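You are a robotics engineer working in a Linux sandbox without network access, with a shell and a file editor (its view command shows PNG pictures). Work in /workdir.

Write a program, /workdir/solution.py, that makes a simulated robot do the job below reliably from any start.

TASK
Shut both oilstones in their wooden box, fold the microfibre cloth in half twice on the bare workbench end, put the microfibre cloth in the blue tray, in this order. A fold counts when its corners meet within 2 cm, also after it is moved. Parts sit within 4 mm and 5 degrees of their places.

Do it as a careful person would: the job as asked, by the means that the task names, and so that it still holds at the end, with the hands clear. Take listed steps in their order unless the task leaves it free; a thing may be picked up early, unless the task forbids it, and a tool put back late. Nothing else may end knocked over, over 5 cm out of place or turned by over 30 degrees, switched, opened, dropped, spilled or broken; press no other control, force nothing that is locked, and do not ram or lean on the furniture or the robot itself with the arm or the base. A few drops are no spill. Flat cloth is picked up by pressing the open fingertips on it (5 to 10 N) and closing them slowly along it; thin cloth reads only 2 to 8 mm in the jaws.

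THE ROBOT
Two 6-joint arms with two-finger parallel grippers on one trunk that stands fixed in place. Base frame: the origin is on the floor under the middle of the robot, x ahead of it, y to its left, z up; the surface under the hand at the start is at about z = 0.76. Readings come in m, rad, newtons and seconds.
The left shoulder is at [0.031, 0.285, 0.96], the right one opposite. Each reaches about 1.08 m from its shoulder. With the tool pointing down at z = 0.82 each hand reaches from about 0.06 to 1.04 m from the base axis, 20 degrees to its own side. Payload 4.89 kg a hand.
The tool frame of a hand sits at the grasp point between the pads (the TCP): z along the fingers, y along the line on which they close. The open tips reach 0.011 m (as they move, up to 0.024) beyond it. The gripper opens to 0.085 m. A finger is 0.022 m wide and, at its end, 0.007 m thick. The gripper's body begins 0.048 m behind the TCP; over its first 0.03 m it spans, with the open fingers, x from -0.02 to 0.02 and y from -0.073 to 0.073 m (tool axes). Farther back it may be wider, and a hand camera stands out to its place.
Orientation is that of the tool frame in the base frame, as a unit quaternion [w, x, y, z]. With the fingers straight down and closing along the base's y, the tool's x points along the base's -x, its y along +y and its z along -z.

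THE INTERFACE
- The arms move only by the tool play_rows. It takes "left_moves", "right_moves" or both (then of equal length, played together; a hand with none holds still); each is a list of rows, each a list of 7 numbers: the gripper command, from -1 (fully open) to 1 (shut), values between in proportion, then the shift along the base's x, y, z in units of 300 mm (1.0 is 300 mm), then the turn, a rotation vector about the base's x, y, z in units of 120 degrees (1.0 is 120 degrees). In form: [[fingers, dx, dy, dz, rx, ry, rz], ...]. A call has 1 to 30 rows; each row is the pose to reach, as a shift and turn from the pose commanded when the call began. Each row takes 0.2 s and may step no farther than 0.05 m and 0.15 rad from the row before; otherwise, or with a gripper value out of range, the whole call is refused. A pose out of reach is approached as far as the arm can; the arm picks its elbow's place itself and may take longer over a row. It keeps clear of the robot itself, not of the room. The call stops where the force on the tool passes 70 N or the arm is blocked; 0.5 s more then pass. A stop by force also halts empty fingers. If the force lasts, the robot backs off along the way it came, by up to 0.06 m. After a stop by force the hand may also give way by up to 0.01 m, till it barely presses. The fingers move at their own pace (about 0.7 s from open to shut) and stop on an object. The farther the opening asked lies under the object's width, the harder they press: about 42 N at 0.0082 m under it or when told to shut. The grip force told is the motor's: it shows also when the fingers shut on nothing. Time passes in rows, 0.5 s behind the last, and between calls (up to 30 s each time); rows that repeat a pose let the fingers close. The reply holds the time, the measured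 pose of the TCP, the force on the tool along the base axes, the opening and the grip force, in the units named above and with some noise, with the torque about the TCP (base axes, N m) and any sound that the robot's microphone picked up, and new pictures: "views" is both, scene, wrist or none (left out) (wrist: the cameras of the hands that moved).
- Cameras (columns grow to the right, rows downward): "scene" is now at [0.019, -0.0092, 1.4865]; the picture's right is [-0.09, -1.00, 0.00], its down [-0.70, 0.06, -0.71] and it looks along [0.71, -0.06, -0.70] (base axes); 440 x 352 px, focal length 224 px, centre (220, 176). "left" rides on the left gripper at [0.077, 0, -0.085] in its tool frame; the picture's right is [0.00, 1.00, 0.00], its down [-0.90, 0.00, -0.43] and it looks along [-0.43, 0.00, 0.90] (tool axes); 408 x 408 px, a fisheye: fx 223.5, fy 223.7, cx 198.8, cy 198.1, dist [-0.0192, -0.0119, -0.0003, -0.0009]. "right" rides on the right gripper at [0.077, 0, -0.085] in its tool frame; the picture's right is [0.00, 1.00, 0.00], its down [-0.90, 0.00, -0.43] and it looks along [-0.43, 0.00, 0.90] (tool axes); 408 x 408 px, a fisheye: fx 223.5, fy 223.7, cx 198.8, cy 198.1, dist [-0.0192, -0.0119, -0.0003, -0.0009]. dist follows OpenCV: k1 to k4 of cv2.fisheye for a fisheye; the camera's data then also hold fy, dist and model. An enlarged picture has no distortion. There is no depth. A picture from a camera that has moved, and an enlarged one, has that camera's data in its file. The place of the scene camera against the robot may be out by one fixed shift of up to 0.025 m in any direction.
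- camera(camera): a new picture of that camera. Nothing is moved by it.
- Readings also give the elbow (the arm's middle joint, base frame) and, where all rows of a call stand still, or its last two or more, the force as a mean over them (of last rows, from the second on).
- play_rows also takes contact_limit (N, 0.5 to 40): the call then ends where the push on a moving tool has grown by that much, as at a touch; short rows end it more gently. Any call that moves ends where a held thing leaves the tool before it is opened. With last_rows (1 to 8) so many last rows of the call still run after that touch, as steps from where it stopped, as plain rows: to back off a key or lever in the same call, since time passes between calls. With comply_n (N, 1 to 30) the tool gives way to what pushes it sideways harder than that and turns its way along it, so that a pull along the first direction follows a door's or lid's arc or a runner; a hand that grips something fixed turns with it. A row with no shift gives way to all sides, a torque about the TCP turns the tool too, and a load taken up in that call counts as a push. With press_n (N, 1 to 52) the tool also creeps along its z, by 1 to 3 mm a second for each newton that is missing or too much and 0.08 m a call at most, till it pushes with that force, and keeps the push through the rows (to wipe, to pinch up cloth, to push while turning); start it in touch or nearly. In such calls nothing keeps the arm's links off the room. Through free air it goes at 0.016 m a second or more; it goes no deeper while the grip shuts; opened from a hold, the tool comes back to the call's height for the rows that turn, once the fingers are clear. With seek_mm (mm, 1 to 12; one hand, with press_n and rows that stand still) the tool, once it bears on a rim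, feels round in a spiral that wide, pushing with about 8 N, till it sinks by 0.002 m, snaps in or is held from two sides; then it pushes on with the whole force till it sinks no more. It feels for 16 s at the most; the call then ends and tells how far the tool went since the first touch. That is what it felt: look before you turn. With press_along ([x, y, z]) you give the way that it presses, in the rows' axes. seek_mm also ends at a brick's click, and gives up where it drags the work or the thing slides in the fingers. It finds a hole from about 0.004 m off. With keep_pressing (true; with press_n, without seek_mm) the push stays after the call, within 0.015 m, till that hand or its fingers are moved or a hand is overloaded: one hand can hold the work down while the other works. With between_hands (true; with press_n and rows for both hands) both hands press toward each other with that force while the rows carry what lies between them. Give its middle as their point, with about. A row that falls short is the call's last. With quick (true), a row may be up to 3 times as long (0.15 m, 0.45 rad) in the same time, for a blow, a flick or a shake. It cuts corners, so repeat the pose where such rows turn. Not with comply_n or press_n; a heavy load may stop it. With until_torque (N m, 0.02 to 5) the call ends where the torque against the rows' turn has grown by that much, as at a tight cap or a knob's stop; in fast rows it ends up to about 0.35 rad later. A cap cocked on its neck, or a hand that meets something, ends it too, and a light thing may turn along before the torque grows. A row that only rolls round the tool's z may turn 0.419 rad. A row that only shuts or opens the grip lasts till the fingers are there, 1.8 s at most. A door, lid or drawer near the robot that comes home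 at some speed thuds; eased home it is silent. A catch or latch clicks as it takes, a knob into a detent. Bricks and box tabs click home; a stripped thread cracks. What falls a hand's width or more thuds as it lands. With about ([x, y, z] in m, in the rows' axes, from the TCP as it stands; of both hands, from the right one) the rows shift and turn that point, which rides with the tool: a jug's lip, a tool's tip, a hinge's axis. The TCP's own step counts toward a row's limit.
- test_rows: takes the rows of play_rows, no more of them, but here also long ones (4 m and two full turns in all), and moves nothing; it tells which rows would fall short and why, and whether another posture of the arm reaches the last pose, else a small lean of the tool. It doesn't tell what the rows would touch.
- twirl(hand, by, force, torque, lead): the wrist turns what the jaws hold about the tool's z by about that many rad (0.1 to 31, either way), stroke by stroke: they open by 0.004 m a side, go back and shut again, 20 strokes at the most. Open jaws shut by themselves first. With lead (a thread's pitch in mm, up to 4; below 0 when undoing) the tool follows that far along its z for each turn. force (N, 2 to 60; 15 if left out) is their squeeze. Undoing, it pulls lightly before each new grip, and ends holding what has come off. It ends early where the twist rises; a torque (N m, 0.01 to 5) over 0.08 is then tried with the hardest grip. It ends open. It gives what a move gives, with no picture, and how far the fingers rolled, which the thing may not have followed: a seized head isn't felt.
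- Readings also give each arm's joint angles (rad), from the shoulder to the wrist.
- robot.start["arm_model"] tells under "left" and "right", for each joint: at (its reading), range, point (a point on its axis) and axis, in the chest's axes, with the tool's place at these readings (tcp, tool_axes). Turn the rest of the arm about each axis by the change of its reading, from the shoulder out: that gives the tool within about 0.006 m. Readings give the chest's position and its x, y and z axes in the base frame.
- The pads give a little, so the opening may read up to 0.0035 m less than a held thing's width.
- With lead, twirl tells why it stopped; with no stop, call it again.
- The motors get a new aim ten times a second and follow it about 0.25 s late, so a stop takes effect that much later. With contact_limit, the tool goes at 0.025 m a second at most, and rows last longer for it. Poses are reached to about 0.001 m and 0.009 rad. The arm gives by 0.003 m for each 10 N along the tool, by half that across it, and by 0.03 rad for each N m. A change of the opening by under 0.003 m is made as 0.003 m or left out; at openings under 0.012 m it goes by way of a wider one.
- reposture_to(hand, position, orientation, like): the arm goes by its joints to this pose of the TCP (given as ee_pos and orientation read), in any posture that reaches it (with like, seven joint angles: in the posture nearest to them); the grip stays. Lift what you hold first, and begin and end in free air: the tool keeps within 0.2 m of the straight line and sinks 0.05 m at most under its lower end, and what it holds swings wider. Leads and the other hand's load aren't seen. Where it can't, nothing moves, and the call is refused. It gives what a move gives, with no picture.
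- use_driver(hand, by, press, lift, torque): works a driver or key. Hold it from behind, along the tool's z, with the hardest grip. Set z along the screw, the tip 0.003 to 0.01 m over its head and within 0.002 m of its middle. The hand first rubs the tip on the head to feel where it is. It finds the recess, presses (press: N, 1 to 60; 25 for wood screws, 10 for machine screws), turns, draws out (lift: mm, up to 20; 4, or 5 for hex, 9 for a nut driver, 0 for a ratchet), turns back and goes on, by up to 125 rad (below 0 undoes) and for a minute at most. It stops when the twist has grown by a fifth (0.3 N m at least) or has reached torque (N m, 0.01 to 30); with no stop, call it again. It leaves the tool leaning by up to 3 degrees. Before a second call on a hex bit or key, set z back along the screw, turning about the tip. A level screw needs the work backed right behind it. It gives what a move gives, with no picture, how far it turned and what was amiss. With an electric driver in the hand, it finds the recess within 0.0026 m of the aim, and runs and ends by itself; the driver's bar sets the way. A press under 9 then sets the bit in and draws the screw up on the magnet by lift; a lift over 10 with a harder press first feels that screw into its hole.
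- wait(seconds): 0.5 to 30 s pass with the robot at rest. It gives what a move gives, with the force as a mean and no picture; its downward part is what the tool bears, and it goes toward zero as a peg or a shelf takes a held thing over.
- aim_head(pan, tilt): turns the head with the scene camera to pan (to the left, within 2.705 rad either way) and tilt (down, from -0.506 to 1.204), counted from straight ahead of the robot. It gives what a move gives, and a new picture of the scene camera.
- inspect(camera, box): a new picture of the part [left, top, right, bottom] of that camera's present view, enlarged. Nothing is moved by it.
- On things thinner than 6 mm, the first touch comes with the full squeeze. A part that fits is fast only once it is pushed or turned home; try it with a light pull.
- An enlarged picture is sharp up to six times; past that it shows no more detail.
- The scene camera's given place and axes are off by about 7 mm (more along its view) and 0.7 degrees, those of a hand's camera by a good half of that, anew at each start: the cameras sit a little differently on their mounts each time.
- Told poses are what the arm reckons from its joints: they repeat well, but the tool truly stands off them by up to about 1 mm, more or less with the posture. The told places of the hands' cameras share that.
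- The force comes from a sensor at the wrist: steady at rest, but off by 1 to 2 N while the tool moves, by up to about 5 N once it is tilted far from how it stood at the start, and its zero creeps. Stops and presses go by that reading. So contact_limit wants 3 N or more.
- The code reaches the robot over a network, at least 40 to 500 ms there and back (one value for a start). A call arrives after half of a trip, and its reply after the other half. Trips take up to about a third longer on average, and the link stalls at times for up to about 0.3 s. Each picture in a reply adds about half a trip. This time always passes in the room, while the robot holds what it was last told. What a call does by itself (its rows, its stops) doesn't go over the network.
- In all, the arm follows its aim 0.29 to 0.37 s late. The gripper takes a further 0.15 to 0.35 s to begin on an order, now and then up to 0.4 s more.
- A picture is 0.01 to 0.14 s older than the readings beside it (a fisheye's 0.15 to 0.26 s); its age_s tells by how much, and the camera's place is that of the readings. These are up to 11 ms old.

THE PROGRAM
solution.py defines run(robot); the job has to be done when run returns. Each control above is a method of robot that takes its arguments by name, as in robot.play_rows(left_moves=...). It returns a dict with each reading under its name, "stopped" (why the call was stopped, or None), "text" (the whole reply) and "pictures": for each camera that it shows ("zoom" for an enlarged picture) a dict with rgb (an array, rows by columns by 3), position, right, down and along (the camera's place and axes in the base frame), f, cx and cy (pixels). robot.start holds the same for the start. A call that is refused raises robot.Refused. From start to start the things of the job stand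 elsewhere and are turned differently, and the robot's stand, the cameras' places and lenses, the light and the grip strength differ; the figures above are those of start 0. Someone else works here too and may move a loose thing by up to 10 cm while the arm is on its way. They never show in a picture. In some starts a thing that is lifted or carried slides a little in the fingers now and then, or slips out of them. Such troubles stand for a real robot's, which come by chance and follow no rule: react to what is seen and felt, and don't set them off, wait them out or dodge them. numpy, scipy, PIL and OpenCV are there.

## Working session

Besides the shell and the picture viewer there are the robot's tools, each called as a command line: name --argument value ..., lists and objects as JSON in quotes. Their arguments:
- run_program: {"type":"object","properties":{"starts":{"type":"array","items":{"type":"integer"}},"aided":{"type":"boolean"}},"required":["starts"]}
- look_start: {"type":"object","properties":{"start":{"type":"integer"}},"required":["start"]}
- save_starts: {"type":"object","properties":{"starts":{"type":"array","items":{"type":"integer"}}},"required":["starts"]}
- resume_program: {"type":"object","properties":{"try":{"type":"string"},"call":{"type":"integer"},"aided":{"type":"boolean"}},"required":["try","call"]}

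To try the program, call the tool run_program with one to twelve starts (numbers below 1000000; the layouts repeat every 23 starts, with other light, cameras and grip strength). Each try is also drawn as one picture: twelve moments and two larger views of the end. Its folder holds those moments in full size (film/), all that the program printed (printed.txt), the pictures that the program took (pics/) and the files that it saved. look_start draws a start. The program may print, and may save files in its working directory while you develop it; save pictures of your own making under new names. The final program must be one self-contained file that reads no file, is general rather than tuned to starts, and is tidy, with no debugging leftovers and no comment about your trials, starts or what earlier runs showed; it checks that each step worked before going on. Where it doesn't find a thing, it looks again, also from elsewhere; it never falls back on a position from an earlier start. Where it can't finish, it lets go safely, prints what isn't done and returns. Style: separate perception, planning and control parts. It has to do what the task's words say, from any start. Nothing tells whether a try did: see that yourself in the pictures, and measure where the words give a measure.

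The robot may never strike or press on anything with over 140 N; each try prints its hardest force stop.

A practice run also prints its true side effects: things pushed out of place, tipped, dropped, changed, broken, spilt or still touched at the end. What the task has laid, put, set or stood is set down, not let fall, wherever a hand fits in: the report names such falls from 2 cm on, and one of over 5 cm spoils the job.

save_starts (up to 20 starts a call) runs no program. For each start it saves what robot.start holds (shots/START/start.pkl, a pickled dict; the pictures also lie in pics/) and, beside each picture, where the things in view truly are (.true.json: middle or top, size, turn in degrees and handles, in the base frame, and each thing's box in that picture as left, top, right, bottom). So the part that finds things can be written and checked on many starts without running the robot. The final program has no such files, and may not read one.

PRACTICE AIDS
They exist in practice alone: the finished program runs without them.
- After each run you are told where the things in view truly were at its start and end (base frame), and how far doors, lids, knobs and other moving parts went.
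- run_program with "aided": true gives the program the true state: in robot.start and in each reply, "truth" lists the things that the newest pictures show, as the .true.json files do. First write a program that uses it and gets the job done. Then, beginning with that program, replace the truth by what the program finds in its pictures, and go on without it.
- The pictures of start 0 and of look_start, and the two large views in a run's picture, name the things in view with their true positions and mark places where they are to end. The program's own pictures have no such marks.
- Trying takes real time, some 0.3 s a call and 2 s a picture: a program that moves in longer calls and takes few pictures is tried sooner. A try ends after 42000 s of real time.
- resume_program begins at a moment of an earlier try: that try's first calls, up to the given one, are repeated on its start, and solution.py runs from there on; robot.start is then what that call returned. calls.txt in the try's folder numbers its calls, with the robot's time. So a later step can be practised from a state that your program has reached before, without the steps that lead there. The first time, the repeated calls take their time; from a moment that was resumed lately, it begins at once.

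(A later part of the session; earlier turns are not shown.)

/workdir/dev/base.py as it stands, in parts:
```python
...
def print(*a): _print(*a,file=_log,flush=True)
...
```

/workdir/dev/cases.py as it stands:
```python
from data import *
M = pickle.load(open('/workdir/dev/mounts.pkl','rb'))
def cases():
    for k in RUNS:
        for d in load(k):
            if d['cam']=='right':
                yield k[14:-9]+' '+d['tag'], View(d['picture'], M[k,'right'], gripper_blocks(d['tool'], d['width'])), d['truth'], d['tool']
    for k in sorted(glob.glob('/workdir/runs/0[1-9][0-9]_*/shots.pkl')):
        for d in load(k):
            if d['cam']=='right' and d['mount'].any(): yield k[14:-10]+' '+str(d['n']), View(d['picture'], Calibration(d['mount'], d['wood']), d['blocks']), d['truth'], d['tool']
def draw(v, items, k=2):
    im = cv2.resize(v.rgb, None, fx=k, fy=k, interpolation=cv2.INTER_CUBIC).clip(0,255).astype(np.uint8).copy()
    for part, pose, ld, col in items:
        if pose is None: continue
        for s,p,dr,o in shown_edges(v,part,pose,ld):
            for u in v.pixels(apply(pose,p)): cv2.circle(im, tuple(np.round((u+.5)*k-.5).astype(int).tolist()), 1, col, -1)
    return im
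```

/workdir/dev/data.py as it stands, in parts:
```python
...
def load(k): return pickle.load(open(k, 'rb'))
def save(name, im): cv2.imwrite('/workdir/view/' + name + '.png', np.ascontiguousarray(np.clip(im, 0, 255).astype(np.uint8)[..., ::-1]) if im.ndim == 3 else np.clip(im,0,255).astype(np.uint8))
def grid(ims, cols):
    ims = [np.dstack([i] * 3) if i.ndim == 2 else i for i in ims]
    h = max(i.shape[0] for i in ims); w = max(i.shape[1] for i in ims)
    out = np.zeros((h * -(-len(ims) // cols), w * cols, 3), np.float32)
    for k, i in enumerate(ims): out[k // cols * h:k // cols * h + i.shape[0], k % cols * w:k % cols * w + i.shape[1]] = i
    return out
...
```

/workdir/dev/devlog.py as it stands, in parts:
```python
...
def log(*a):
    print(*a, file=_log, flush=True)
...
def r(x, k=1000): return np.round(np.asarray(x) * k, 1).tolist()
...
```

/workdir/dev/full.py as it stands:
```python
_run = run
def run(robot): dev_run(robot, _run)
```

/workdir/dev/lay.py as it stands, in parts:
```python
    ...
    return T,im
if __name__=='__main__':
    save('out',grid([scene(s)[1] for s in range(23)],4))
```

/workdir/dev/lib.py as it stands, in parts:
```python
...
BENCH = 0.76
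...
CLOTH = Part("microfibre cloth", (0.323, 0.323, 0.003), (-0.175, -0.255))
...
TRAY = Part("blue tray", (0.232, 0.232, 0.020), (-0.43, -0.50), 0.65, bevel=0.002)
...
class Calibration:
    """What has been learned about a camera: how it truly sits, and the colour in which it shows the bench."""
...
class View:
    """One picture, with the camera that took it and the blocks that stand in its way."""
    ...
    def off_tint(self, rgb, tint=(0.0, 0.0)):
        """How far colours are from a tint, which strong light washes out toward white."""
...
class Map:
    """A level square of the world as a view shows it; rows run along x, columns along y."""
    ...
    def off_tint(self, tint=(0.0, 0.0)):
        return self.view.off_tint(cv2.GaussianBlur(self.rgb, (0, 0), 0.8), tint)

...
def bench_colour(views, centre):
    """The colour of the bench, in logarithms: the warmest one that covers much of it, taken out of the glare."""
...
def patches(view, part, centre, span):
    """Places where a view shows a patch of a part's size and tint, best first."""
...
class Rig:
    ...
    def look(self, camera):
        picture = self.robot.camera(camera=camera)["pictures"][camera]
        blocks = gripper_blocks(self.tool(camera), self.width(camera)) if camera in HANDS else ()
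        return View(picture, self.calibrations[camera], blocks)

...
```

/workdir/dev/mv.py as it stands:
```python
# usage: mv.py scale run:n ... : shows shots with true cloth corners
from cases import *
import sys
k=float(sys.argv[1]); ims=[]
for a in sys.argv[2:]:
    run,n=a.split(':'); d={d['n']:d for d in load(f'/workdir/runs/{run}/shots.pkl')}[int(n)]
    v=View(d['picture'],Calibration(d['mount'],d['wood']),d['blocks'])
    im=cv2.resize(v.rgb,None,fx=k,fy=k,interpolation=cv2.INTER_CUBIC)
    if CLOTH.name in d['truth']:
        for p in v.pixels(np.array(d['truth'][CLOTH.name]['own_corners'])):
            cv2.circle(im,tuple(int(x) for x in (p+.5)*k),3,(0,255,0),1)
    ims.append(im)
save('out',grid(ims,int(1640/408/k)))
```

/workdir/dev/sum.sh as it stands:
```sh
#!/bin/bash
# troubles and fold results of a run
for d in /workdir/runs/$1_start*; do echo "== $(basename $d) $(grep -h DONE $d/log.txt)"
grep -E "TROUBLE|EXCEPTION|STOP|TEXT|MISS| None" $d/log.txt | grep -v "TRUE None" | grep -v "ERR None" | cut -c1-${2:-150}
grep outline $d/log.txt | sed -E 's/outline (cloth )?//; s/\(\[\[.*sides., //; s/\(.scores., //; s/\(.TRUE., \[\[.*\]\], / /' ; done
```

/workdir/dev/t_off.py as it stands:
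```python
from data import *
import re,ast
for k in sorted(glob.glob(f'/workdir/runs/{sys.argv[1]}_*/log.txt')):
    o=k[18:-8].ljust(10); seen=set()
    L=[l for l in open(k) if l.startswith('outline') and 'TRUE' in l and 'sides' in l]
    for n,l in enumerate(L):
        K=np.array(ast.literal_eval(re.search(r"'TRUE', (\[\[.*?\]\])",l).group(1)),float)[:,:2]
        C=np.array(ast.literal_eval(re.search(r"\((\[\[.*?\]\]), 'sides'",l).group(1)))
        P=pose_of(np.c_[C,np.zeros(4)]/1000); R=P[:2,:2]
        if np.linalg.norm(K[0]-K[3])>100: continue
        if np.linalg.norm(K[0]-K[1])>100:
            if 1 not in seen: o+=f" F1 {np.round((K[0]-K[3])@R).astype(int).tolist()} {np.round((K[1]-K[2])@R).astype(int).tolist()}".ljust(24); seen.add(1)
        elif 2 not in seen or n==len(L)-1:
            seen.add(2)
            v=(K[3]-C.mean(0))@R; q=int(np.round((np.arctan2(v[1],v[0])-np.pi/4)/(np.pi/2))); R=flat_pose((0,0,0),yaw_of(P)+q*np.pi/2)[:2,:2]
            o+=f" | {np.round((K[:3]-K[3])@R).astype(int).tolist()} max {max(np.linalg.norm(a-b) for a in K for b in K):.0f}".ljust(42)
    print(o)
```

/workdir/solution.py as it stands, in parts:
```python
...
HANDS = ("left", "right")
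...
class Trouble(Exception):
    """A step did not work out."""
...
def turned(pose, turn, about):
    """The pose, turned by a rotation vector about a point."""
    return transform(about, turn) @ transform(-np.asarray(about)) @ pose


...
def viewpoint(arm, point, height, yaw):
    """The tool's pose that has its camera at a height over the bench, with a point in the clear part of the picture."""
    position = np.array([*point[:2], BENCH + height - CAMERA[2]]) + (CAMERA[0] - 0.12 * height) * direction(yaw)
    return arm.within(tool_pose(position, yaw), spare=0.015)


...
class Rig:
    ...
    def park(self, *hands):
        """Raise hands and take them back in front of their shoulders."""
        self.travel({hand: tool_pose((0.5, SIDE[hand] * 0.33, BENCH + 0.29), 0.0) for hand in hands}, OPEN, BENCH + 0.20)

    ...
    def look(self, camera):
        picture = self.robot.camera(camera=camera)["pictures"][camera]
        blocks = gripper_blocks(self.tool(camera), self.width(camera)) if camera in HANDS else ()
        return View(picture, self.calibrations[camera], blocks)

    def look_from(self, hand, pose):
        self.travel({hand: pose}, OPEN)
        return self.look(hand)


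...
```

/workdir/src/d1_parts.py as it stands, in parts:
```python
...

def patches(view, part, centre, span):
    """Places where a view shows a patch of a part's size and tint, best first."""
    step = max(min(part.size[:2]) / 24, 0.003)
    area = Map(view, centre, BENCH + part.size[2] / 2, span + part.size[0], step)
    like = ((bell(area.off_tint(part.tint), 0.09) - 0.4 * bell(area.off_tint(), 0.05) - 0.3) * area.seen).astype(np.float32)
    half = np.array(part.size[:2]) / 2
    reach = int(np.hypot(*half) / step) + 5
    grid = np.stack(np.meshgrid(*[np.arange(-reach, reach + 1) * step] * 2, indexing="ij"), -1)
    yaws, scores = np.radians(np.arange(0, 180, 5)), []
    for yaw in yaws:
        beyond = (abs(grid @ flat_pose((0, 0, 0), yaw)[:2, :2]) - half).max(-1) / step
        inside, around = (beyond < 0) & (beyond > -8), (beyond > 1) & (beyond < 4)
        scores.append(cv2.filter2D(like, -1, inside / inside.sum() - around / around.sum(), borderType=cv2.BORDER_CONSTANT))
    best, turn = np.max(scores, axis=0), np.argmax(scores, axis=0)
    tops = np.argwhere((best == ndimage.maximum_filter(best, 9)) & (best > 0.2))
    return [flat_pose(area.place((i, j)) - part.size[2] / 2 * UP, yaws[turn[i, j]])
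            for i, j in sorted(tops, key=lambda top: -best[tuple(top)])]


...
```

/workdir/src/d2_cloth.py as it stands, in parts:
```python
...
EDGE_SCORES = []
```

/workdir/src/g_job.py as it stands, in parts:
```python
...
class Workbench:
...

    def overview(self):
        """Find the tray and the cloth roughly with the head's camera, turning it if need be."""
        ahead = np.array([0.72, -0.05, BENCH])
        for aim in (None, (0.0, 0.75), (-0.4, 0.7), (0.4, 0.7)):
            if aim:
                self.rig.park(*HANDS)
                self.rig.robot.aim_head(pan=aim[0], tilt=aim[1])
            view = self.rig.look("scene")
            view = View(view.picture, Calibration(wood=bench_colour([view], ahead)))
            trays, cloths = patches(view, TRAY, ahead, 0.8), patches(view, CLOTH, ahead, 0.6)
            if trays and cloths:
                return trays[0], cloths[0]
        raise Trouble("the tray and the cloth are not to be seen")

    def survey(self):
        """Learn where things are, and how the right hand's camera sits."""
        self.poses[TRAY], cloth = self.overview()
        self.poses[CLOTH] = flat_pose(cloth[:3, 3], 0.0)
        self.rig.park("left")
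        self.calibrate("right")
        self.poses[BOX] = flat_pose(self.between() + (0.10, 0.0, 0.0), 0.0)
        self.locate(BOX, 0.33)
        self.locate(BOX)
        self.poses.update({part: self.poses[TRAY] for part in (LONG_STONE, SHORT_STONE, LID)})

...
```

run_program --starts '[48,50,52,77,56,59,61,63,65,66,67,68]' --aided true

```text
start 48: the program ran to its end; ended at 328 s after 134 calls; force stops 0; side effects: none; picture: runs/023_start48/film.png
truly, at the start (base frame, m): wooden box middle [0.877, -0.127, 0.769], turned 65.0 degrees; long oilstone middle [0.594, -0.26, 0.776], turned -82.0 degrees; short oilstone middle [0.608, -0.362, 0.776], turned -82.0 degrees; wooden lid middle [0.699, -0.294, 0.775], turned -86.0 degrees; microfibre cloth middle [0.736, 0.16, 0.763], its own corners [[0.557, 0.315, 0.763], [0.582, -0.007, 0.764], [0.904, 0.011, 0.763], [0.88, 0.333, 0.765]], 100% lying open; bare workbench end top [0.71, -0.04, 0.76], turned -90.0 degrees; hone tray top [0.65, -0.304, 0.764], turned -84.0 degrees; blue tray middle [0.65, -0.304, 0.77], turned -84.0 degrees
truly, at the end (base frame, m): wooden box middle [0.878, -0.126, 0.769], turned 65.0 degrees; wooden lid middle [0.877, -0.128, 0.789], turned -115.0 degrees; microfibre cloth middle [0.644, -0.306, 0.777], its own corners [[0.718, -0.221, 0.774], [0.712, -0.215, 0.778], [0.712, -0.223, 0.788], [0.715, -0.224, 0.768]], 27% lying open; bare workbench end top [0.71, -0.04, 0.76], turned -90.0 degrees; hone tray top [0.65, -0.304, 0.764], turned -84.0 degrees; blue tray middle [0.65, -0.304, 0.77], turned -84.0 degrees; charger clip jaw middle [0.81, 0.419, 0.772], turned to -0.0 degrees (shut 0.0, open 22.0); charger clip middle [0.811, 0.417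, 0.766], turned -80.0 degrees; charger lead middle [0.782, 0.533, 0.786]
truly, parts that move: charger clip jaw turns from 0 (shut) to 22 (open) degrees: -0 at the start, -0 to -0 on the way, -0 at the end
All done.

start 50: the program ran to its end; ended at 319 s after 146 calls; force stops 0; side effects: none; picture: runs/023_start50/film.png
truly, at the start (base frame, m): wooden box middle [0.941, -0.167, 0.769], turned -3.0 degrees; long oilstone middle [0.821, -0.322, 0.776], turned -173.0 degrees; short oilstone middle [0.718, -0.334, 0.776], turned -173.0 degrees; wooden lid middle [0.785, -0.426, 0.775], turned -177.0 degrees; microfibre cloth middle [0.787, 0.144, 0.763], its own corners [[0.62, 0.312, 0.763], [0.621, -0.011, 0.764], [0.944, -0.017, 0.763], [0.943, 0.305, 0.765]], 100% lying open; bare workbench end top [0.81, -0.09, 0.76], turned -90.0 degrees; hone tray top [0.775, -0.377, 0.764], turned -175.0 degrees; blue tray middle [0.775, -0.377, 0.77], turned -175.0 degrees
truly, at the end (base frame, m): wooden box middle [0.941, -0.167, 0.769], turned -3.0 degrees; wooden lid middle [0.941, -0.166, 0.789], turned 178.0 degrees; microfibre cloth middle [0.774, -0.383, 0.777], its own corners [[0.843, -0.299, 0.773], [0.839, -0.291, 0.777], [0.841, -0.301, 0.788], [0.838, -0.291, 0.768]], 26% lying open; bare workbench end top [0.81, -0.09, 0.76], turned -90.0 degrees; hone tray top [0.775, -0.377, 0.764], turned -175.0 degrees; blue tray middle [0.775, -0.377, 0.77], turned -175.0 degrees
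truly, parts that move: charger clip jaw turns from 0 (shut) to 22 (open) degrees: -0 at the start, -0 to -0 on the way, -0 at the end
All done.

start 52: the program ran to its end; ended at 329 s after 161 calls; force stops 0; side effects: none; picture: runs/023_start52/film.png
truly, at the start (base frame, m): wooden box middle [0.911, -0.178, 0.769], turned -90.0 degrees; long oilstone middle [0.592, -0.269, 0.776], turned -85.0 degrees; short oilstone middle [0.6, -0.372, 0.776], turned -85.0 degrees; wooden lid middle [0.695, -0.308, 0.775], turned -89.0 degrees; microfibre cloth middle [0.683, 0.15, 0.763], its own corners [[0.513, 0.315, 0.763], [0.52, -0.009, 0.764], [0.843, -0.008, 0.763], [0.836, 0.315, 0.765]], 100% lying open; bare workbench end top [0.71, -0.04, 0.76], turned -90.0 degrees; hone tray top [0.645, -0.316, 0.764], turned -87.0 degrees; blue tray middle [0.645, -0.316, 0.77], turned -87.0 degrees
truly, at the end (base frame, m): wooden box middle [0.911, -0.179, 0.769], turned -90.0 degrees; wooden lid middle [0.912, -0.178, 0.789], turned -89.0 degrees; microfibre cloth middle [0.64, -0.313, 0.777], its own corners [[0.712, -0.233, 0.773], [0.714, -0.227, 0.779], [0.718, -0.235, 0.788], [0.71, -0.229, 0.768]], 26% lying open; bare workbench end top [0.71, -0.04, 0.76], turned -90.0 degrees; hone tray top [0.645, -0.316, 0.764], turned -87.0 degrees; blue tray middle [0.645, -0.316, 0.77], turned -87.0 degrees; charger clip jaw middle [0.81, 0.419, 0.772], turned to -0.0 degrees (shut 0.0, open 22.0); charger clip middle [0.811, 0.417, 0.766], turned -80.0 degrees; charger lead middle [0.782, 0.533, 0.786]
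truly, parts that move: charger clip jaw turns from 0 (shut) to 22 (open) degrees: -0 at the start, -0 to -0 on the way, -0 at the end
All done.

start 77: the program ran to its end; ended at 280 s after 136 calls; force stops 0; side effects: none; picture: runs/023_start77/film.png
truly, at the start (base frame, m): wooden box middle [0.819, -0.128, 0.769], turned -23.0 degrees; long oilstone middle [0.506, -0.383, 0.776], turned 7.0 degrees; short oilstone middle [0.608, -0.372, 0.776], turned 7.0 degrees; wooden lid middle [0.541, -0.28, 0.775], turned 3.0 degrees; microfibre cloth middle [0.601, 0.135, 0.763], its own corners [[0.441, 0.31, 0.763], [0.429, -0.014, 0.764], [0.751, -0.032, 0.763], [0.763, 0.29, 0.765]], 100% lying open; bare workbench end top [0.61, -0.04, 0.76], turned -90.0 degrees; hone tray top [0.551, -0.329, 0.764], turned 5.0 degrees; blue tray middle [0.551, -0.329, 0.77], turned 5.0 degrees; charger clip jaw middle [0.71, 0.42, 0.772], turned to -0.0 degrees (shut 0.0, open 22.0); charger clip middle [0.711, 0.417, 0.766], turned -80.0 degrees
truly, at the end (base frame, m): wooden box middle [0.82, -0.128, 0.769], turned -23.0 degrees; wooden lid middle [0.819, -0.127, 0.789], turned -22.0 degrees; microfibre cloth middle [0.547, -0.33, 0.777], its own corners [[0.624, -0.25, 0.774], [0.623, -0.247, 0.78], [0.627, -0.257, 0.788], [0.621, -0.251, 0.768]], 27% lying open; bare workbench end top [0.61, -0.04, 0.76], turned -90.0 degrees; hone tray top [0.551, -0.329, 0.764], turned 5.0 degrees; blue tray middle [0.551, -0.329, 0.77], turned 5.0 degrees; charger clip jaw middle [0.71, 0.42, 0.772], turned to -0.0 degrees (shut 0.0, open 22.0); charger clip middle [0.711, 0.417, 0.766], turned -80.0 degrees; charger lead middle [0.682, 0.533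, 0.786]; old battery charger middle [0.798, 0.525, 0.827], turned -80.0 degrees
truly, parts that move: charger clip jaw turns from 0 (shut) to 22 (open) degrees: -0 at the start, -0 to -0 on the way, -0 at the end
All done.

start 56: the program ran to its end; ended at 265 s after 130 calls; force stops 0; side effects: none; picture: runs/023_start56/film.png
truly, at the start (base frame, m): wooden box middle [0.846, -0.085, 0.769], turned 56.0 degrees; long oilstone middle [0.63, -0.271, 0.776], turned -87.0 degrees; short oilstone middle [0.633, -0.374, 0.776], turned -87.0 degrees; wooden lid middle [0.731, -0.314, 0.775], turned -91.0 degrees; microfibre cloth middle [0.732, 0.2, 0.763], its own corners [[0.556, 0.359, 0.763], [0.575, 0.036, 0.764], [0.897, 0.048, 0.763], [0.879, 0.37, 0.765]], 100% lying open; bare workbench end top [0.71, -0.04, 0.76], turned -90.0 degrees; hone tray top [0.681, -0.32, 0.764], turned -89.0 degrees; blue tray middle [0.681, -0.32, 0.77], turned -89.0 degrees
truly, at the end (base frame, m): wooden box middle [0.845, -0.085, 0.769], turned 55.0 degrees; wooden lid middle [0.845, -0.085, 0.789], turned -125.0 degrees; microfibre cloth middle [0.675, -0.322, 0.777], its own corners [[0.758, -0.245, 0.775], [0.754, -0.241, 0.78], [0.756, -0.251, 0.787], [0.756, -0.247, 0.768]], 27% lying open; bare workbench end top [0.71, -0.04, 0.76], turned -90.0 degrees; hone tray top [0.681, -0.32, 0.764], turned -89.0 degrees; blue tray middle [0.681, -0.32, 0.77], turned -89.0 degrees; charger clip jaw middle [0.81, 0.419, 0.772], turned to -0.0 degrees (shut 0.0, open 22.0); charger clip middle [0.811, 0.417, 0.766], turned -80.0 degrees; charger lead middle [0.782, 0.533, 0.786]
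truly, parts that move: charger clip jaw turns from 0 (shut) to 22 (open) degrees: -0 at the start, -0 to -0 on the way, -0 at the end
All done.

start 59: the program ran to its end; ended at 281 s after 132 calls; force stops 0; side effects: none; picture: runs/023_start59/film.png
truly, at the start (base frame, m): wooden box middle [0.906, -0.226, 0.769], turned 65.0 degrees; long oilstone middle [0.59, -0.268, 0.776], turned -84.0 degrees; short oilstone middle [0.6, -0.37, 0.776], turned -84.0 degrees; wooden lid middle [0.694, -0.305, 0.775], turned -88.0 degrees; microfibre cloth middle [0.76, 0.131, 0.763], its own corners [[0.569, 0.271, 0.763], [0.62, -0.048, 0.764], [0.94, -0.003, 0.763], [0.889, 0.315, 0.765]], 100% lying open; bare workbench end top [0.71, -0.04, 0.76], turned -90.0 degrees; hone tray top [0.644, -0.314, 0.764], turned -86.0 degrees; blue tray middle [0.644, -0.314, 0.77], turned -86.0 degrees; charger clip jaw middle [0.81, 0.42, 0.772], turned to -0.0 degrees (shut 0.0, open 22.0); charger clip middle [0.811, 0.417, 0.766], turned -80.0 degrees
truly, at the end (base frame, m): wooden box middle [0.907, -0.226, 0.769], turned 65.0 degrees; wooden lid middle [0.907, -0.226, 0.789], turned -115.0 degrees; microfibre cloth middle [0.64, -0.312, 0.777], its own corners [[0.715, -0.232, 0.774], [0.716, -0.228, 0.783], [0.718, -0.237, 0.788], [0.708, -0.225, 0.768]], 26% lying open; bare workbench end top [0.71, -0.04, 0.76], turned -90.0 degrees; hone tray top [0.644, -0.314, 0.764], turned -86.0 degrees; blue tray middle [0.644, -0.314, 0.77], turned -86.0 degrees; charger clip jaw middle [0.81, 0.42, 0.772], turned to -0.0 degrees (shut 0.0, open 22.0); charger clip middle [0.811, 0.417, 0.766], turned -80.0 degrees; charger lead middle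 [0.782, 0.533, 0.786]
truly, parts that move: charger clip jaw turns from 0 (shut) to 22 (open) degrees: -0 at the start, -0 to -0 on the way, -0 at the end
All done.

start 61: the program ran to its end; ended at 272 s after 134 calls; force stops 0; side effects: none; picture: runs/023_start61/film.png
truly, at the start (base frame, m): wooden box middle [0.864, -0.155, 0.769], turned 71.0 degrees; long oilstone middle [0.602, -0.363, 0.776], turned -1.0 degrees; short oilstone middle [0.705, -0.366, 0.776], turned 0.0 degrees; wooden lid middle [0.652, -0.265, 0.775], turned -4.0 degrees; microfibre cloth middle [0.687, 0.174, 0.763], its own corners [[0.52, 0.342, 0.763], [0.521, 0.018, 0.764], [0.844, 0.013, 0.763], [0.843, 0.336, 0.765]], 100% lying open; bare workbench end top [0.71, -0.04, 0.76], turned -90.0 degrees; hone tray top [0.654, -0.316, 0.764], turned -2.0 degrees; blue tray middle [0.654, -0.316, 0.77], turned -2.0 degrees
truly, at the end (base frame, m): wooden box middle [0.864, -0.155, 0.769], turned 71.0 degrees; wooden lid middle [0.864, -0.156, 0.789], turned 71.0 degrees; microfibre cloth middle [0.648, -0.315, 0.777], its own corners [[0.73, -0.239, 0.773], [0.73, -0.235, 0.781], [0.727, -0.237, 0.786], [0.727, -0.25, 0.767]], 27% lying open; bare workbench end top [0.71, -0.04, 0.76], turned -90.0 degrees; hone tray top [0.656, -0.313, 0.764], turned -3.0 degrees; blue tray middle [0.656, -0.313, 0.77], turned -3.0 degrees; charger clip jaw middle [0.81, 0.419, 0.772], turned to -0.0 degrees (shut 0.0, open 22.0); charger clip middle [0.811, 0.417, 0.766], turned -80.0 degrees; charger lead middle [0.782, 0.533, 0.786]
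truly, parts that move: charger clip jaw turns from 0 (shut) to 22 (open) degrees: -0 at the start, -0 to -0 on the way, -0 at the end
All done.

start 63: the program ran to its end; ended at 372 s after 145 calls; force stops 0; side effects: none; picture: runs/023_start63/film.png
truly, at the start (base frame, m): wooden box middle [0.897, -0.083, 0.769], turned 92.0 degrees; long oilstone middle [0.651, -0.268, 0.776], turned -85.0 degrees; short oilstone middle [0.658, -0.371, 0.776], turned -85.0 degrees; wooden lid middle [0.753, -0.308, 0.775], turned -89.0 degrees; microfibre cloth middle [0.705, 0.196, 0.763], its own corners [[0.533, 0.359, 0.763], [0.544, 0.036, 0.764], [0.867, 0.04, 0.763], [0.856, 0.362, 0.765]], 100% lying open; bare workbench end top [0.71, -0.04, 0.76], turned -90.0 degrees; hone tray top [0.703, -0.316, 0.764], turned -87.0 degrees; blue tray middle [0.703, -0.316, 0.77], turned -87.0 degrees
truly, at the end (base frame, m): wooden box middle [0.897, -0.083, 0.769], turned 92.0 degrees; wooden lid middle [0.898, -0.083, 0.789], turned -88.0 degrees; microfibre cloth middle [0.701, -0.319, 0.777], its own corners [[0.78, -0.239, 0.774], [0.775, -0.235, 0.779], [0.777, -0.243, 0.787], [0.782, -0.245, 0.768]], 27% lying open; bare workbench end top [0.71, -0.04, 0.76], turned -90.0 degrees; hone tray top [0.703, -0.316, 0.764], turned -87.0 degrees; blue tray middle [0.703, -0.316, 0.77], turned -87.0 degrees; charger clip jaw middle [0.81, 0.419, 0.772], turned to -0.0 degrees (shut 0.0, open 22.0); charger clip middle [0.811, 0.417, 0.766], turned -80.0 degrees; charger lead middle [0.782, 0.533, 0.786]
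truly, parts that move: charger clip jaw turns from 0 (shut) to 22 (open) degrees: -0 at the start, -0 to -0 on the way, -0 at the end
All done.

start 65: the program ran to its end; ended at 281 s after 130 calls; force stops 0; side effects: none; picture: runs/023_start65/film.png
truly, at the start (base frame, m): wooden box middle [0.934, -0.26, 0.769], turned 37.0 degrees; long oilstone middle [0.644, -0.32, 0.776], turned -87.0 degrees; short oilstone middle [0.647, -0.423, 0.776], turned -87.0 degrees; wooden lid middle [0.745, -0.364, 0.775], turned -91.0 degrees; microfibre cloth middle [0.782, 0.094, 0.763], its own corners [[0.627, 0.272, 0.763], [0.607, -0.051, 0.764], [0.929, -0.076, 0.763], [0.949, 0.246, 0.765]], 100% lying open; bare workbench end top [0.76, -0.09, 0.76], turned -90.0 degrees; hone tray top [0.695, -0.37, 0.764], turned -89.0 degrees; blue tray middle [0.695, -0.37, 0.77], turned -89.0 degrees
truly, at the end (base frame, m): wooden box middle [0.933, -0.261, 0.769], turned 37.0 degrees; wooden lid middle [0.934, -0.261, 0.789], turned -144.0 degrees; microfibre cloth middle [0.689, -0.373, 0.777], its own corners [[0.769, -0.301, 0.773], [0.768, -0.293, 0.778], [0.769, -0.297, 0.788], [0.766, -0.294, 0.768]], 26% lying open; bare workbench end top [0.76, -0.09, 0.76], turned -90.0 degrees; hone tray top [0.695, -0.37, 0.764], turned -89.0 degrees; blue tray middle [0.695, -0.37, 0.77], turned -89.0 degrees
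truly, parts that move: charger clip jaw turns from 0 (shut) to 22 (open) degrees: -0 at the start, -0 to -0 on the way, -0 at the end
All done.

start 66: the program ran to its end; ended at 269 s after 130 calls; force stops 0; side effects: none; picture: runs/023_start66/film.png
truly, at the start (base frame, m): wooden box middle [0.912, -0.187, 0.769], turned 165.0 degrees; long oilstone middle [0.6, -0.365, 0.776], turned -83.0 degrees; short oilstone middle [0.611, -0.468, 0.776], turned -83.0 degrees; wooden lid middle [0.703, -0.401, 0.775], turned -87.0 degrees; microfibre cloth middle [0.698, 0.068, 0.763], its own corners [[0.509, 0.211, 0.763], [0.556, -0.109, 0.764], [0.876, -0.069, 0.763], [0.83, 0.25, 0.765]], 100% lying open; bare workbench end top [0.71, -0.14, 0.76], turned -90.0 degrees; hone tray top [0.654, -0.41, 0.764], turned -85.0 degrees; blue tray middle [0.654, -0.41, 0.77], turned -85.0 degrees
truly, at the end (base frame, m): wooden box middle [0.912, -0.187, 0.769], turned 165.0 degrees; wooden lid middle [0.913, -0.186, 0.789], turned -16.0 degrees; microfibre cloth middle [0.649, -0.412, 0.777], its own corners [[0.725, -0.328, 0.777], [0.721, -0.325, 0.783], [0.724, -0.336, 0.788], [0.724, -0.332, 0.768]], 27% lying open; bare workbench end top [0.71, -0.14, 0.76], turned -90.0 degrees; hone tray top [0.654, -0.41, 0.764], turned -85.0 degrees; blue tray middle [0.654, -0.41, 0.77], turned -85.0 degrees; charger lead middle [0.782, 0.433, 0.786]; charger clip jaw middle [0.81, 0.32, 0.772], turned to -0.0 degrees (shut 0.0, open 22.0); old water pump middle [0.715, 0.611, 0.84], turned -90.0 degrees; charger clip middle [0.811, 0.317, 0.766], turned -80.0 degrees
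truly, parts that move: charger clip jaw turns from 0 (shut) to 22 (open) degrees: -0 at the start, -0 to -0 on the way, -0 at the end
All done.

start 67: the program ran to its end; ended at 149 s after 77 calls; force stops 0; side effects: none; picture: runs/023_start67/film.png
truly, at the start (base frame, m): wooden box middle [0.884, -0.08, 0.769], turned -21.0 degrees; long oilstone middle [0.69, -0.259, 0.776], turned -83.0 degrees; short oilstone middle [0.702, -0.361, 0.776], turned -83.0 degrees; wooden lid middle [0.794, -0.295, 0.775], turned -87.0 degrees; microfibre cloth middle [0.755, 0.179, 0.763], its own corners [[0.591, 0.35, 0.763], [0.586, 0.027, 0.764], [0.909, 0.015, 0.763], [0.914, 0.338, 0.765]], 100% lying open; bare workbench end top [0.76, -0.04, 0.76], turned -90.0 degrees; hone tray top [0.745, -0.304, 0.764], turned -85.0 degrees; blue tray middle [0.745, -0.304, 0.77], turned -85.0 degrees; charger clip jaw middle [0.86, 0.42, 0.772], turned to -0.0 degrees (shut 0.0, open 22.0); charger clip middle [0.861, 0.417, 0.766], turned -80.0 degrees
truly, at the end (base frame, m): wooden box middle [0.884, -0.08, 0.769], turned -21.0 degrees; wooden lid middle [0.885, -0.08, 0.789], turned 159.0 degrees; microfibre cloth middle [0.755, 0.179, 0.763], its own corners [[0.591, 0.35, 0.763], [0.586, 0.027, 0.764], [0.909, 0.015, 0.763], [0.914, 0.338, 0.765]], 100% lying open; bare workbench end top [0.76, -0.04, 0.76], turned -90.0 degrees; hone tray top [0.745, -0.304, 0.764], turned -85.0 degrees; blue tray middle [0.745, -0.304, 0.77], turned -85.0 degrees
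truly, parts that move: charger clip jaw turns from 0 (shut) to 22 (open) degrees: -0 at the start, -0 to -0 on the way, -0 at the end
Stopped: it lies out of reach.
Not done: fold the cloth twice; put the cloth in the tray.

start 68: the program ran to its end; ended at 290 s after 149 calls; force stops 0; side effects: none; picture: runs/023_start68/film.png
truly, at the start (base frame, m): wooden box middle [0.911, -0.116, 0.769], turned 135.0 degrees; long oilstone middle [0.644, -0.367, 0.776], turned 0.0 degrees; short oilstone middle [0.747, -0.369, 0.776], turned 0.0 degrees; wooden lid middle [0.693, -0.269, 0.775], turned -4.0 degrees; microfibre cloth middle [0.733, 0.195, 0.763], its own corners [[0.553, 0.349, 0.763], [0.58, 0.027, 0.764], [0.902, 0.047, 0.763], [0.875, 0.369, 0.765]], 100% lying open; bare workbench end top [0.71, -0.04, 0.76], turned -90.0 degrees; hone tray top [0.696, -0.319, 0.764], turned -2.0 degrees; blue tray middle [0.696, -0.319, 0.77], turned -2.0 degrees
truly, at the end (base frame, m): wooden box middle [0.911, -0.116, 0.769], turned 135.0 degrees; wooden lid middle [0.912, -0.117, 0.789], turned -46.0 degrees; microfibre cloth middle [0.695, -0.316, 0.777], its own corners [[0.779, -0.248, 0.774], [0.778, -0.241, 0.779], [0.78, -0.253, 0.789], [0.778, -0.24, 0.769]], 26% lying open; bare workbench end top [0.71, -0.04, 0.76], turned -90.0 degrees; hone tray top [0.698, -0.316, 0.764], turned -3.0 degrees; blue tray middle [0.698, -0.316, 0.77], turned -3.0 degrees; charger clip jaw middle [0.81, 0.42, 0.772], turned to -0.0 degrees (shut 0.0, open 22.0); charger clip middle [0.811, 0.417, 0.766], turned -80.0 degrees; charger lead middle [0.782, 0.533, 0.786]
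truly, parts that move: charger clip jaw turns from 0 (shut) to 22 (open) degrees: -0 at the start, -0 to -0 on the way, -0 at the end
All done.
```

```bash
cd /workdir; bash dev/sum.sh 023 | grep -vE "^(microfibre|folded)"; cd dev; python t_off.py 023; tail -12 ../runs/023_start67/log.txt | cut -c1-250; head -3 ../runs/023_start67/log.txt; tail -8 ../runs/023_start67/calls.txt
```

```text
== 023_start48 DONE 323.7
outline None ('TRUE', [[718, -221, 14], [712, -215, 18], [712, -223, 28], [715, -224, 8]], [4, 8, 8, 3, 6, 9])
outline None ('TRUE', [[718, -221, 14], [712, -215, 18], [712, -223, 28], [715, -224, 8]], [4, 8, 8, 3, 6, 9])
None  [4, 8, 8, 3, 6, 9])
None  [4, 8, 8, 3, 6, 9])
== 023_start50 DONE 314.6
  STOP 58 stopped in row 5 (right hand): the held thing left the tool; the commanded pose is now the measured one
TROUBLE the wooden lid was lost or held up on its way
  sight left 3 None ('scores', (0.2, 0.46))
== 023_start52 DONE 326.1
TROUBLE the fingers did not get hold of the long oilstone
  STOP 64 stopped in row 5 (right hand): the held thing left the tool; the commanded pose is now the measured one
TROUBLE the wooden lid was lost or held up on its way
  STOP 75 stopped in row 7 (right hand): the held thing left the tool; the commanded pose is now the measured one
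TROUBLE the wooden lid was lost or held up on its way
== 023_start56 DONE 262.3
== 023_start59 DONE 277.5
== 023_start61 DONE 268.5
== 023_start63 DONE 366.9
  STOP 42 stopped in row 25 (right hand): the held thing left the tool; the commanded pose is now the measured one
TROUBLE the short oilstone was lost or held up on its way
== 023_start65 DONE 277.7
== 023_start66 DONE 266.1
  sight left 3 None ('scores', (0.25, 0.82))
== 023_start67 
TROUBLE stopped it lies out of reach
== 023_start68 DONE 286.2
  STOP 27 stopped in row 4 (right hand): the held thing left the tool; the commanded pose is now the measured one
TROUBLE the long oilstone was lost or held up on its way
== 023_start77 DONE 277.0
start48    F1 [-1, 6] [1, 10]      | [[2, 6], [-2, 9], [-7, 3]] max 9        | [[3, 3], [-2, 9], [-3, 1]] max 9       
start50    F1 [3, 4] [2, 12]       | [[4, 3], [0, 10], [-1, 2]] max 10       | [[4, -9], [1, 0], [1, -10]] max 10     
start52    F1 [-1, 7] [-3, 8]      | [[1, 7], [3, 16], [4, 11]] max 16       | [[2, -4], [4, 2], [8, -6]] max 10      
start56    F1 [-3, 5] [0, 10]      | [[1, 5], [-2, 8], [-1, 1]] max 9        | [[2, 2], [-2, 6], [0, -4]] max 10      
start59    F1 [0, 5] [1, 6]        | [[2, 5], [2, 12], [2, 5]] max 12        | [[7, -7], [8, -3], [9, -12]] max 16    
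start61    F1 [-2, 6] [1, 7]       | [[1, 7], [1, 11], [-9, 12]] max 15      | [[2, 11], [2, 15], [-1, 13]] max 15    
start63    F1 [-7, 7] [0, 10]      | [[-3, 7], [-7, 11], [-8, 5]] max 13     | [[-2, 6], [-7, 10], [-5, 2]] max 12    
start65    F1 [-2, 8] [1, 11]      | [[1, 7], [1, 15], [0, 14]] max 15       | [[3, -7], [2, 1], [3, -3]] max 8       
start66    F1 [-3, 6] [1, 9]       | [[-2, 6], [-5, 8], [-5, -1]] max 10     | [[1, 4], [-3, 7], [0, -4]] max 11      
start67   
start68    F1 [-2, 6] [0, 9]       | [[1, 5], [-1, 11], [-1, 2]] max 11      | [[2, -8], [0, -1], [3, -13]] max 13    
start77    F1 [-3, 4] [-2, 9]      | [[-1, 3], [-1, 6], [0, -2]] max 8       | [[3, 1], [2, 4], [6, -6]] max 11       
  down 5 -0.4 [0.0, 0.0]
  down 12 -1.0 [0.0, 0.0]
[67 right t=123.8]
check wooden lid 0.84 0.84 [0.0, 0.0, 0.0] -0.0 TRUE ([0.9, 0.4, -0.5], 0.0, 0)
STEP shut the box 67 123.8
[70 left t=131.7]
[72 left t=135.2]
[74 left t=138.7]
[76 left t=142.1]
cal left [-0.9, -2.3, -3.4, 0.3, 2.1, -9.7] [0.09 0.17]
TROUBLE stopped it lies out of reach
FAILED 142.1
[1 scene t=0.0]
[4 right t=5.4]
[6 right t=8.8]
70 131.8 s camera
71 135.2 s play_rows
72 135.2 s camera
73 138.7 s play_rows
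74 138.8 s camera
75 142.1 s play_rows
76 142.2 s camera
77 149.2 s play_rows
```

View /workdir/runs/023_start67/film.png

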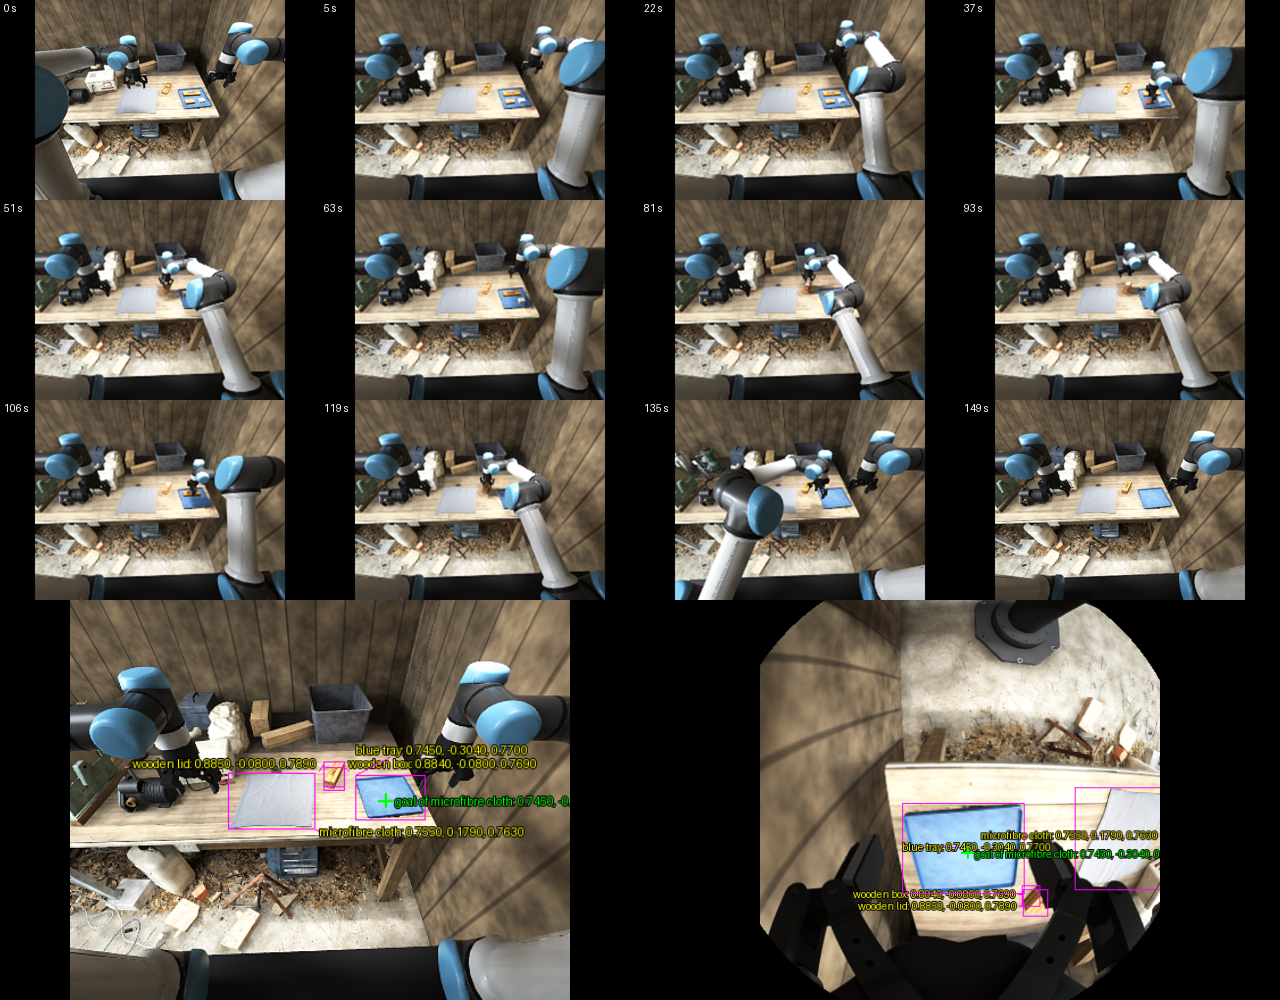

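```bash
cd /workdir/dev; ls ../shots | tr '\n' ' '; cat > t_ov.py <<'E'
from cases import *
import lib
ims=[]; E=[]
def scenes():
    for k in sorted(glob.glob('/workdir/runs/*/shots.pkl')):
        for d in load(k)[:1]:
            if d['cam']=='scene' and CLOTH.name in d['truth']: yield k[14:-10],d['picture'],np.array(d['truth'][CLOTH.name]['centre']),np.array(d['truth'].get(TRAY.name,d['truth'].get('hone tray'))['centre'])
    import json
    for k in sorted(glob.glob('/workdir/shots/*/start.pkl')):
        s=load(k); T=json.load(open(glob.glob(k[:-9]+'**/*scene*.true.json',recursive=True)[0])); T={t['name']:t for t in (T if isinstance(T,list) else T['things'])}
        if CLOTH.name in T: yield k[9:-10],s['pictures']['scene'],np.array(T[CLOTH.name]['centre']),np.array(T.get(TRAY.name,T.get('hone tray',{'centre':[0,0,0]}))['centre'])
if __name__=='__main__':
  ahead=np.array([0.72,-0.05,BENCH]); n=0
  for name,p,c,t in scenes():
    v=View(p); v=View(p,Calibration(wood=bench_colour([v],ahead))); n+=1
    trays,cloths=patches(v,TRAY,ahead,.8),patches(v,CLOTH,ahead,.6)
    e=[np.linalg.norm((x[0][:3,3]-y)[:2]) if x else 9 for x,y in ((trays,t),(cloths,c))]
    if max(e)>.06:
        print(name,r(e),[r(x[:2,3]) for x in cloths],r(c[:2]),np.round(np.exp(v.calibration.wood)))
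        m=Map(v,ahead,BENCH,1.0,.003); ims+=[m.rgb,m.off_tint(CLOTH.tint)*1200,m.off_tint()*1200]
  print(n); save('out',grid(ims,3))
E
python t_ov.py
```

```text
0 1 10 11 12 13 14 15 16 17 18 19 2 20 21 22 3 4 5 6 7 8 9 Traceback (most recent call last):
  File "/workdir/dev/t_ov.py", line 14, in <module>
    for name,p,c,t in scenes():
                      ~~~~~~^^
  File "/workdir/dev/t_ov.py", line 7, in scenes
    if d['cam']=='scene' and CLOTH.name in d['truth']: yield k[14:-10],d['picture'],np.array(d['truth'][CLOTH.name]['centre']),np.array(d['truth'].get(TRAY.name,d['truth'].get('hone tray'))['centre'])
                                                                                                                                        ~~~~~~~~~~~~~~~~~~~~~~~~~~~~~~~~~~~~~~~~~~~~~~~~~~~~~^^^^^^^^^^
KeyError: 'centre'
```

```bash
cd /workdir/dev; python - <<'E'
s=open('t_ov.py').read()
s=s.replace("np.array(d['truth'].get(TRAY.name,d['truth'].get('hone tray'))['centre'])","tray(d['truth'])").replace("np.array(T.get(TRAY.name,T.get('hone tray',{'centre':[0,0,0]}))['centre'])","tray(T)")
s=s.replace("def scenes():","def tray(T):\n    t=T.get(TRAY.name) or T['hone tray']; return np.array(t.get('centre') or t.get('top'))\ndef scenes():")
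open('t_ov.py','w').write(s)
E
python t_ov.py
```

```text
023_start67 [70.0, 540.2] [[985.2, -309.6], [702.6, -309.6], [877.6, -309.6], [716.1, 255.6], [568.0, 121.0], [1039.1, 188.3], [1187.1, 215.2], [702.6, -121.2], [339.2, 107.6], [716.1, -40.5]] [755.0, 179.0] [136. 117.  96.]
81
```

View /workdir/view/out.png

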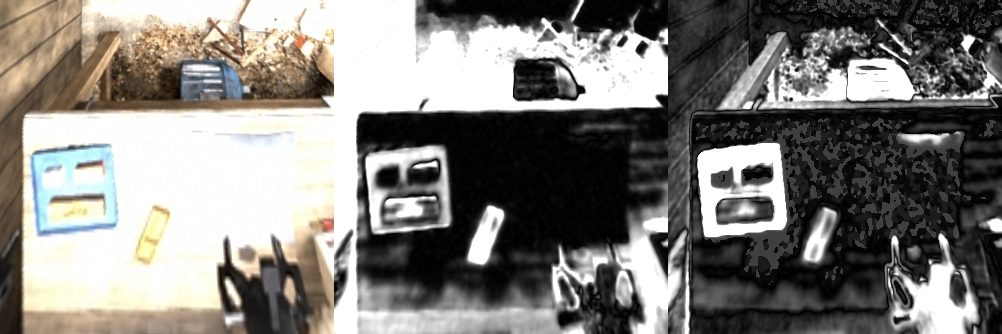

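```bash
cd /workdir; python - <<'E'
p='src/d1_parts.py'; s=open(p).read()
s=s.replace('def patches(view, part, centre, span):','def patches(view, part, centre, span, contrast=0.2):').replace("(best > 0.2))","(best > contrast))\n    EDGE_SCORES.append(round(float(best.max()), 2))")
open(p,'w').write(s)
E
cd dev; cat > t_ov2.py <<'E'
from t_ov import *
ahead=np.array([0.72,-0.05,BENCH]); R=[]
for name,p,c,t in scenes():
    v=View(p); v=View(p,Calibration(wood=bench_colour([v],ahead))); lib.EDGE_SCORES.clear()
    patches(v,TRAY,ahead,.8),patches(v,CLOTH,ahead,.6); R.append((name,*lib.EDGE_SCORES))
print(sorted(R,key=lambda x:x[1])[:8]); print(sorted(R,key=lambda x:x[2])[:10]); print(np.median([x[1:] for x in R],0))
E
python t_ov2.py; python mv.py 1 023_start67:4 023_start67:12 023_start67:70 023_start67:76 023_start48:4 023_start48:12 023_start50:4 023_start50:12
```

```text
[('023_start67', 0.48, 0.39), ('shots/9', 0.53, 0.92), ('016_start9', 0.54, 0.95), ('019_start9', 0.54, 0.95), ('020_start27', 0.56, 0.51), ('020_start29', 0.56, 0.55), ('023_start48', 0.57, 0.46), ('015_start16', 0.62, 0.74)]
[('023_start67', 0.48, 0.39), ('023_start48', 0.57, 0.46), ('020_start27', 0.56, 0.51), ('020_start30', 0.82, 0.52), ('020_start29', 0.56, 0.55), ('023_start50', 0.8, 0.62), ('shots/22', 0.77, 0.69), ('016_start5', 0.72, 0.7), ('019_start3', 0.92, 0.7), ('019_start5', 0.72, 0.7)]
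[0.77 0.85]
```

View /workdir/view/out.png

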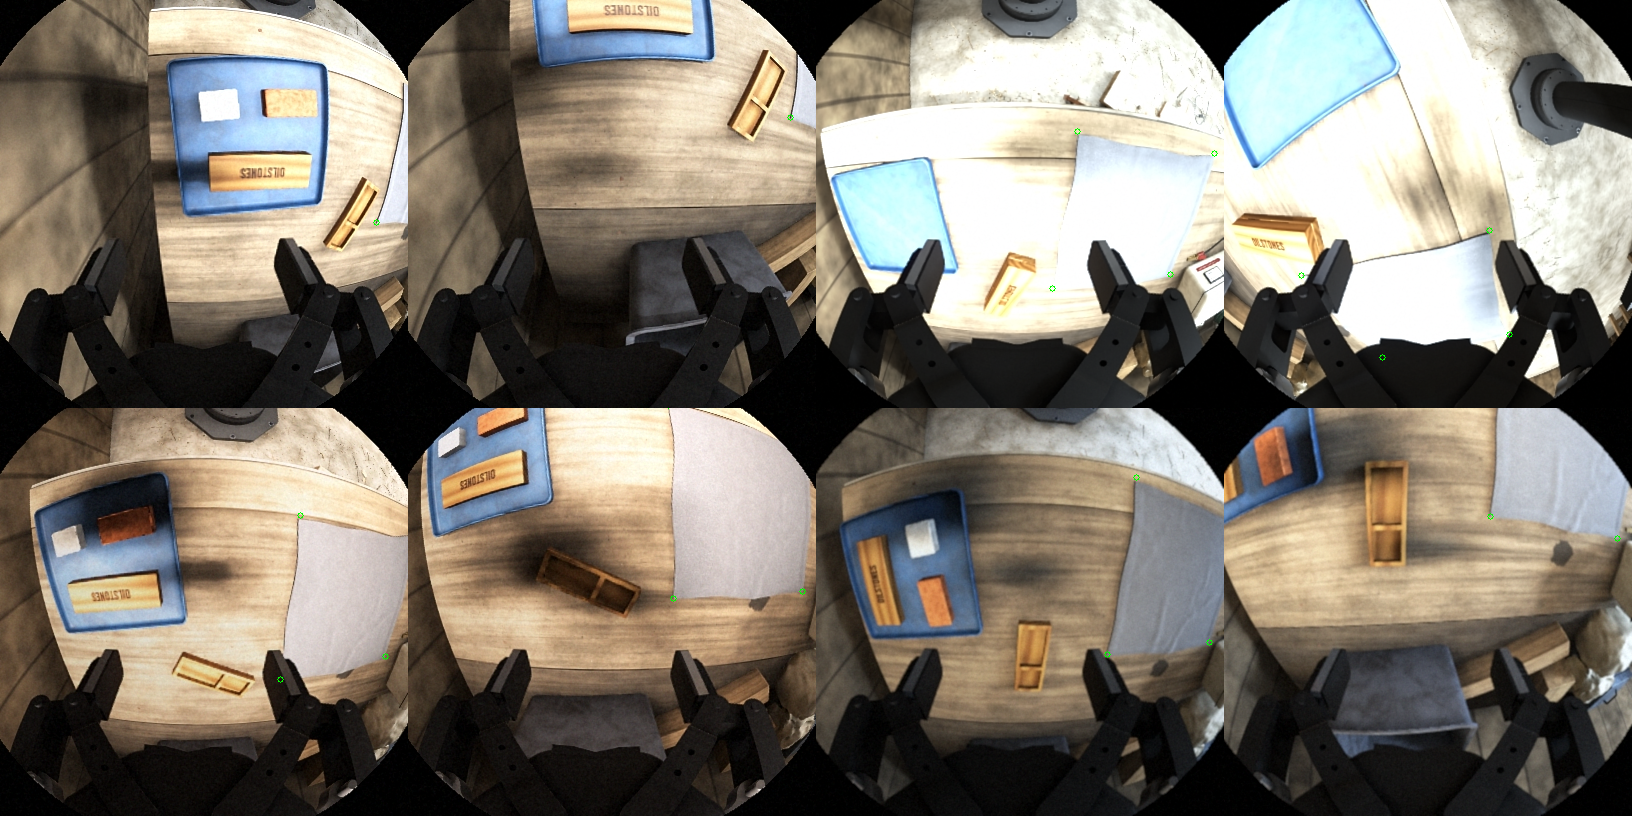

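```bash
cd /workdir; python - <<'E'
p='src/d1_parts.py'; s=open(p).read()
s=s.replace("\n    EDGE_SCORES.append(round(float(best.max()), 2))","\n    log('  patch', part.name, round(float(best.max()), 2)) if contrast > 0.2 else None")
s=s.replace('"""Places where a view shows a patch of a part\'s size and tint, best first."""','"""Places where a view shows a patch of a part\'s size and tint with some contrast, best first."""')
open(p,'w').write(s)
p='src/g_job.py'; s=open(p).read()
a=s.index('    def overview(self):'); b=s.index('    def survey(self):')
s=s[:a]+'''    def wide_views(self, point):
        """Views of the bench around a point: from the head, from each hand held high, and with the head turned."""
        rig = self.rig
        yield rig.look("scene")
        for hand in reversed(HANDS):
            rig.park(*HANDS)
            yield rig.look_from(hand, viewpoint(rig.arms[hand], point, 0.45, 0.0))
        rig.park(*HANDS)
        for pan in (0.0, -0.4, 0.4):
            rig.robot.aim_head(pan=pan, tilt=0.72)
            yield rig.look("scene")

    def overview(self):
        """Find the tray and the cloth roughly."""
        ahead = np.array([0.72, -0.05, BENCH])
        for view in self.wide_views(ahead):
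            view = View(view.picture, Calibration(wood=bench_colour([view], ahead)), view.blocks)
            trays, cloths = patches(view, TRAY, ahead, 0.8, 0.4), patches(view, CLOTH, ahead, 0.6, 0.55)
            if trays and cloths:
                log('overview', r(trays[0][:2, 3]), r(cloths[0][:2, 3]))
                return trays[0], cloths[0]
        raise Trouble("the tray and the cloth are not to be seen")

'''+s[b:]
open(p,'w').write(s)
E
cat src/*.py dev/devlog.py dev/full.py > solution.py; python -c "import solution"; rm -f log.txt
```

```text
(no output)
```

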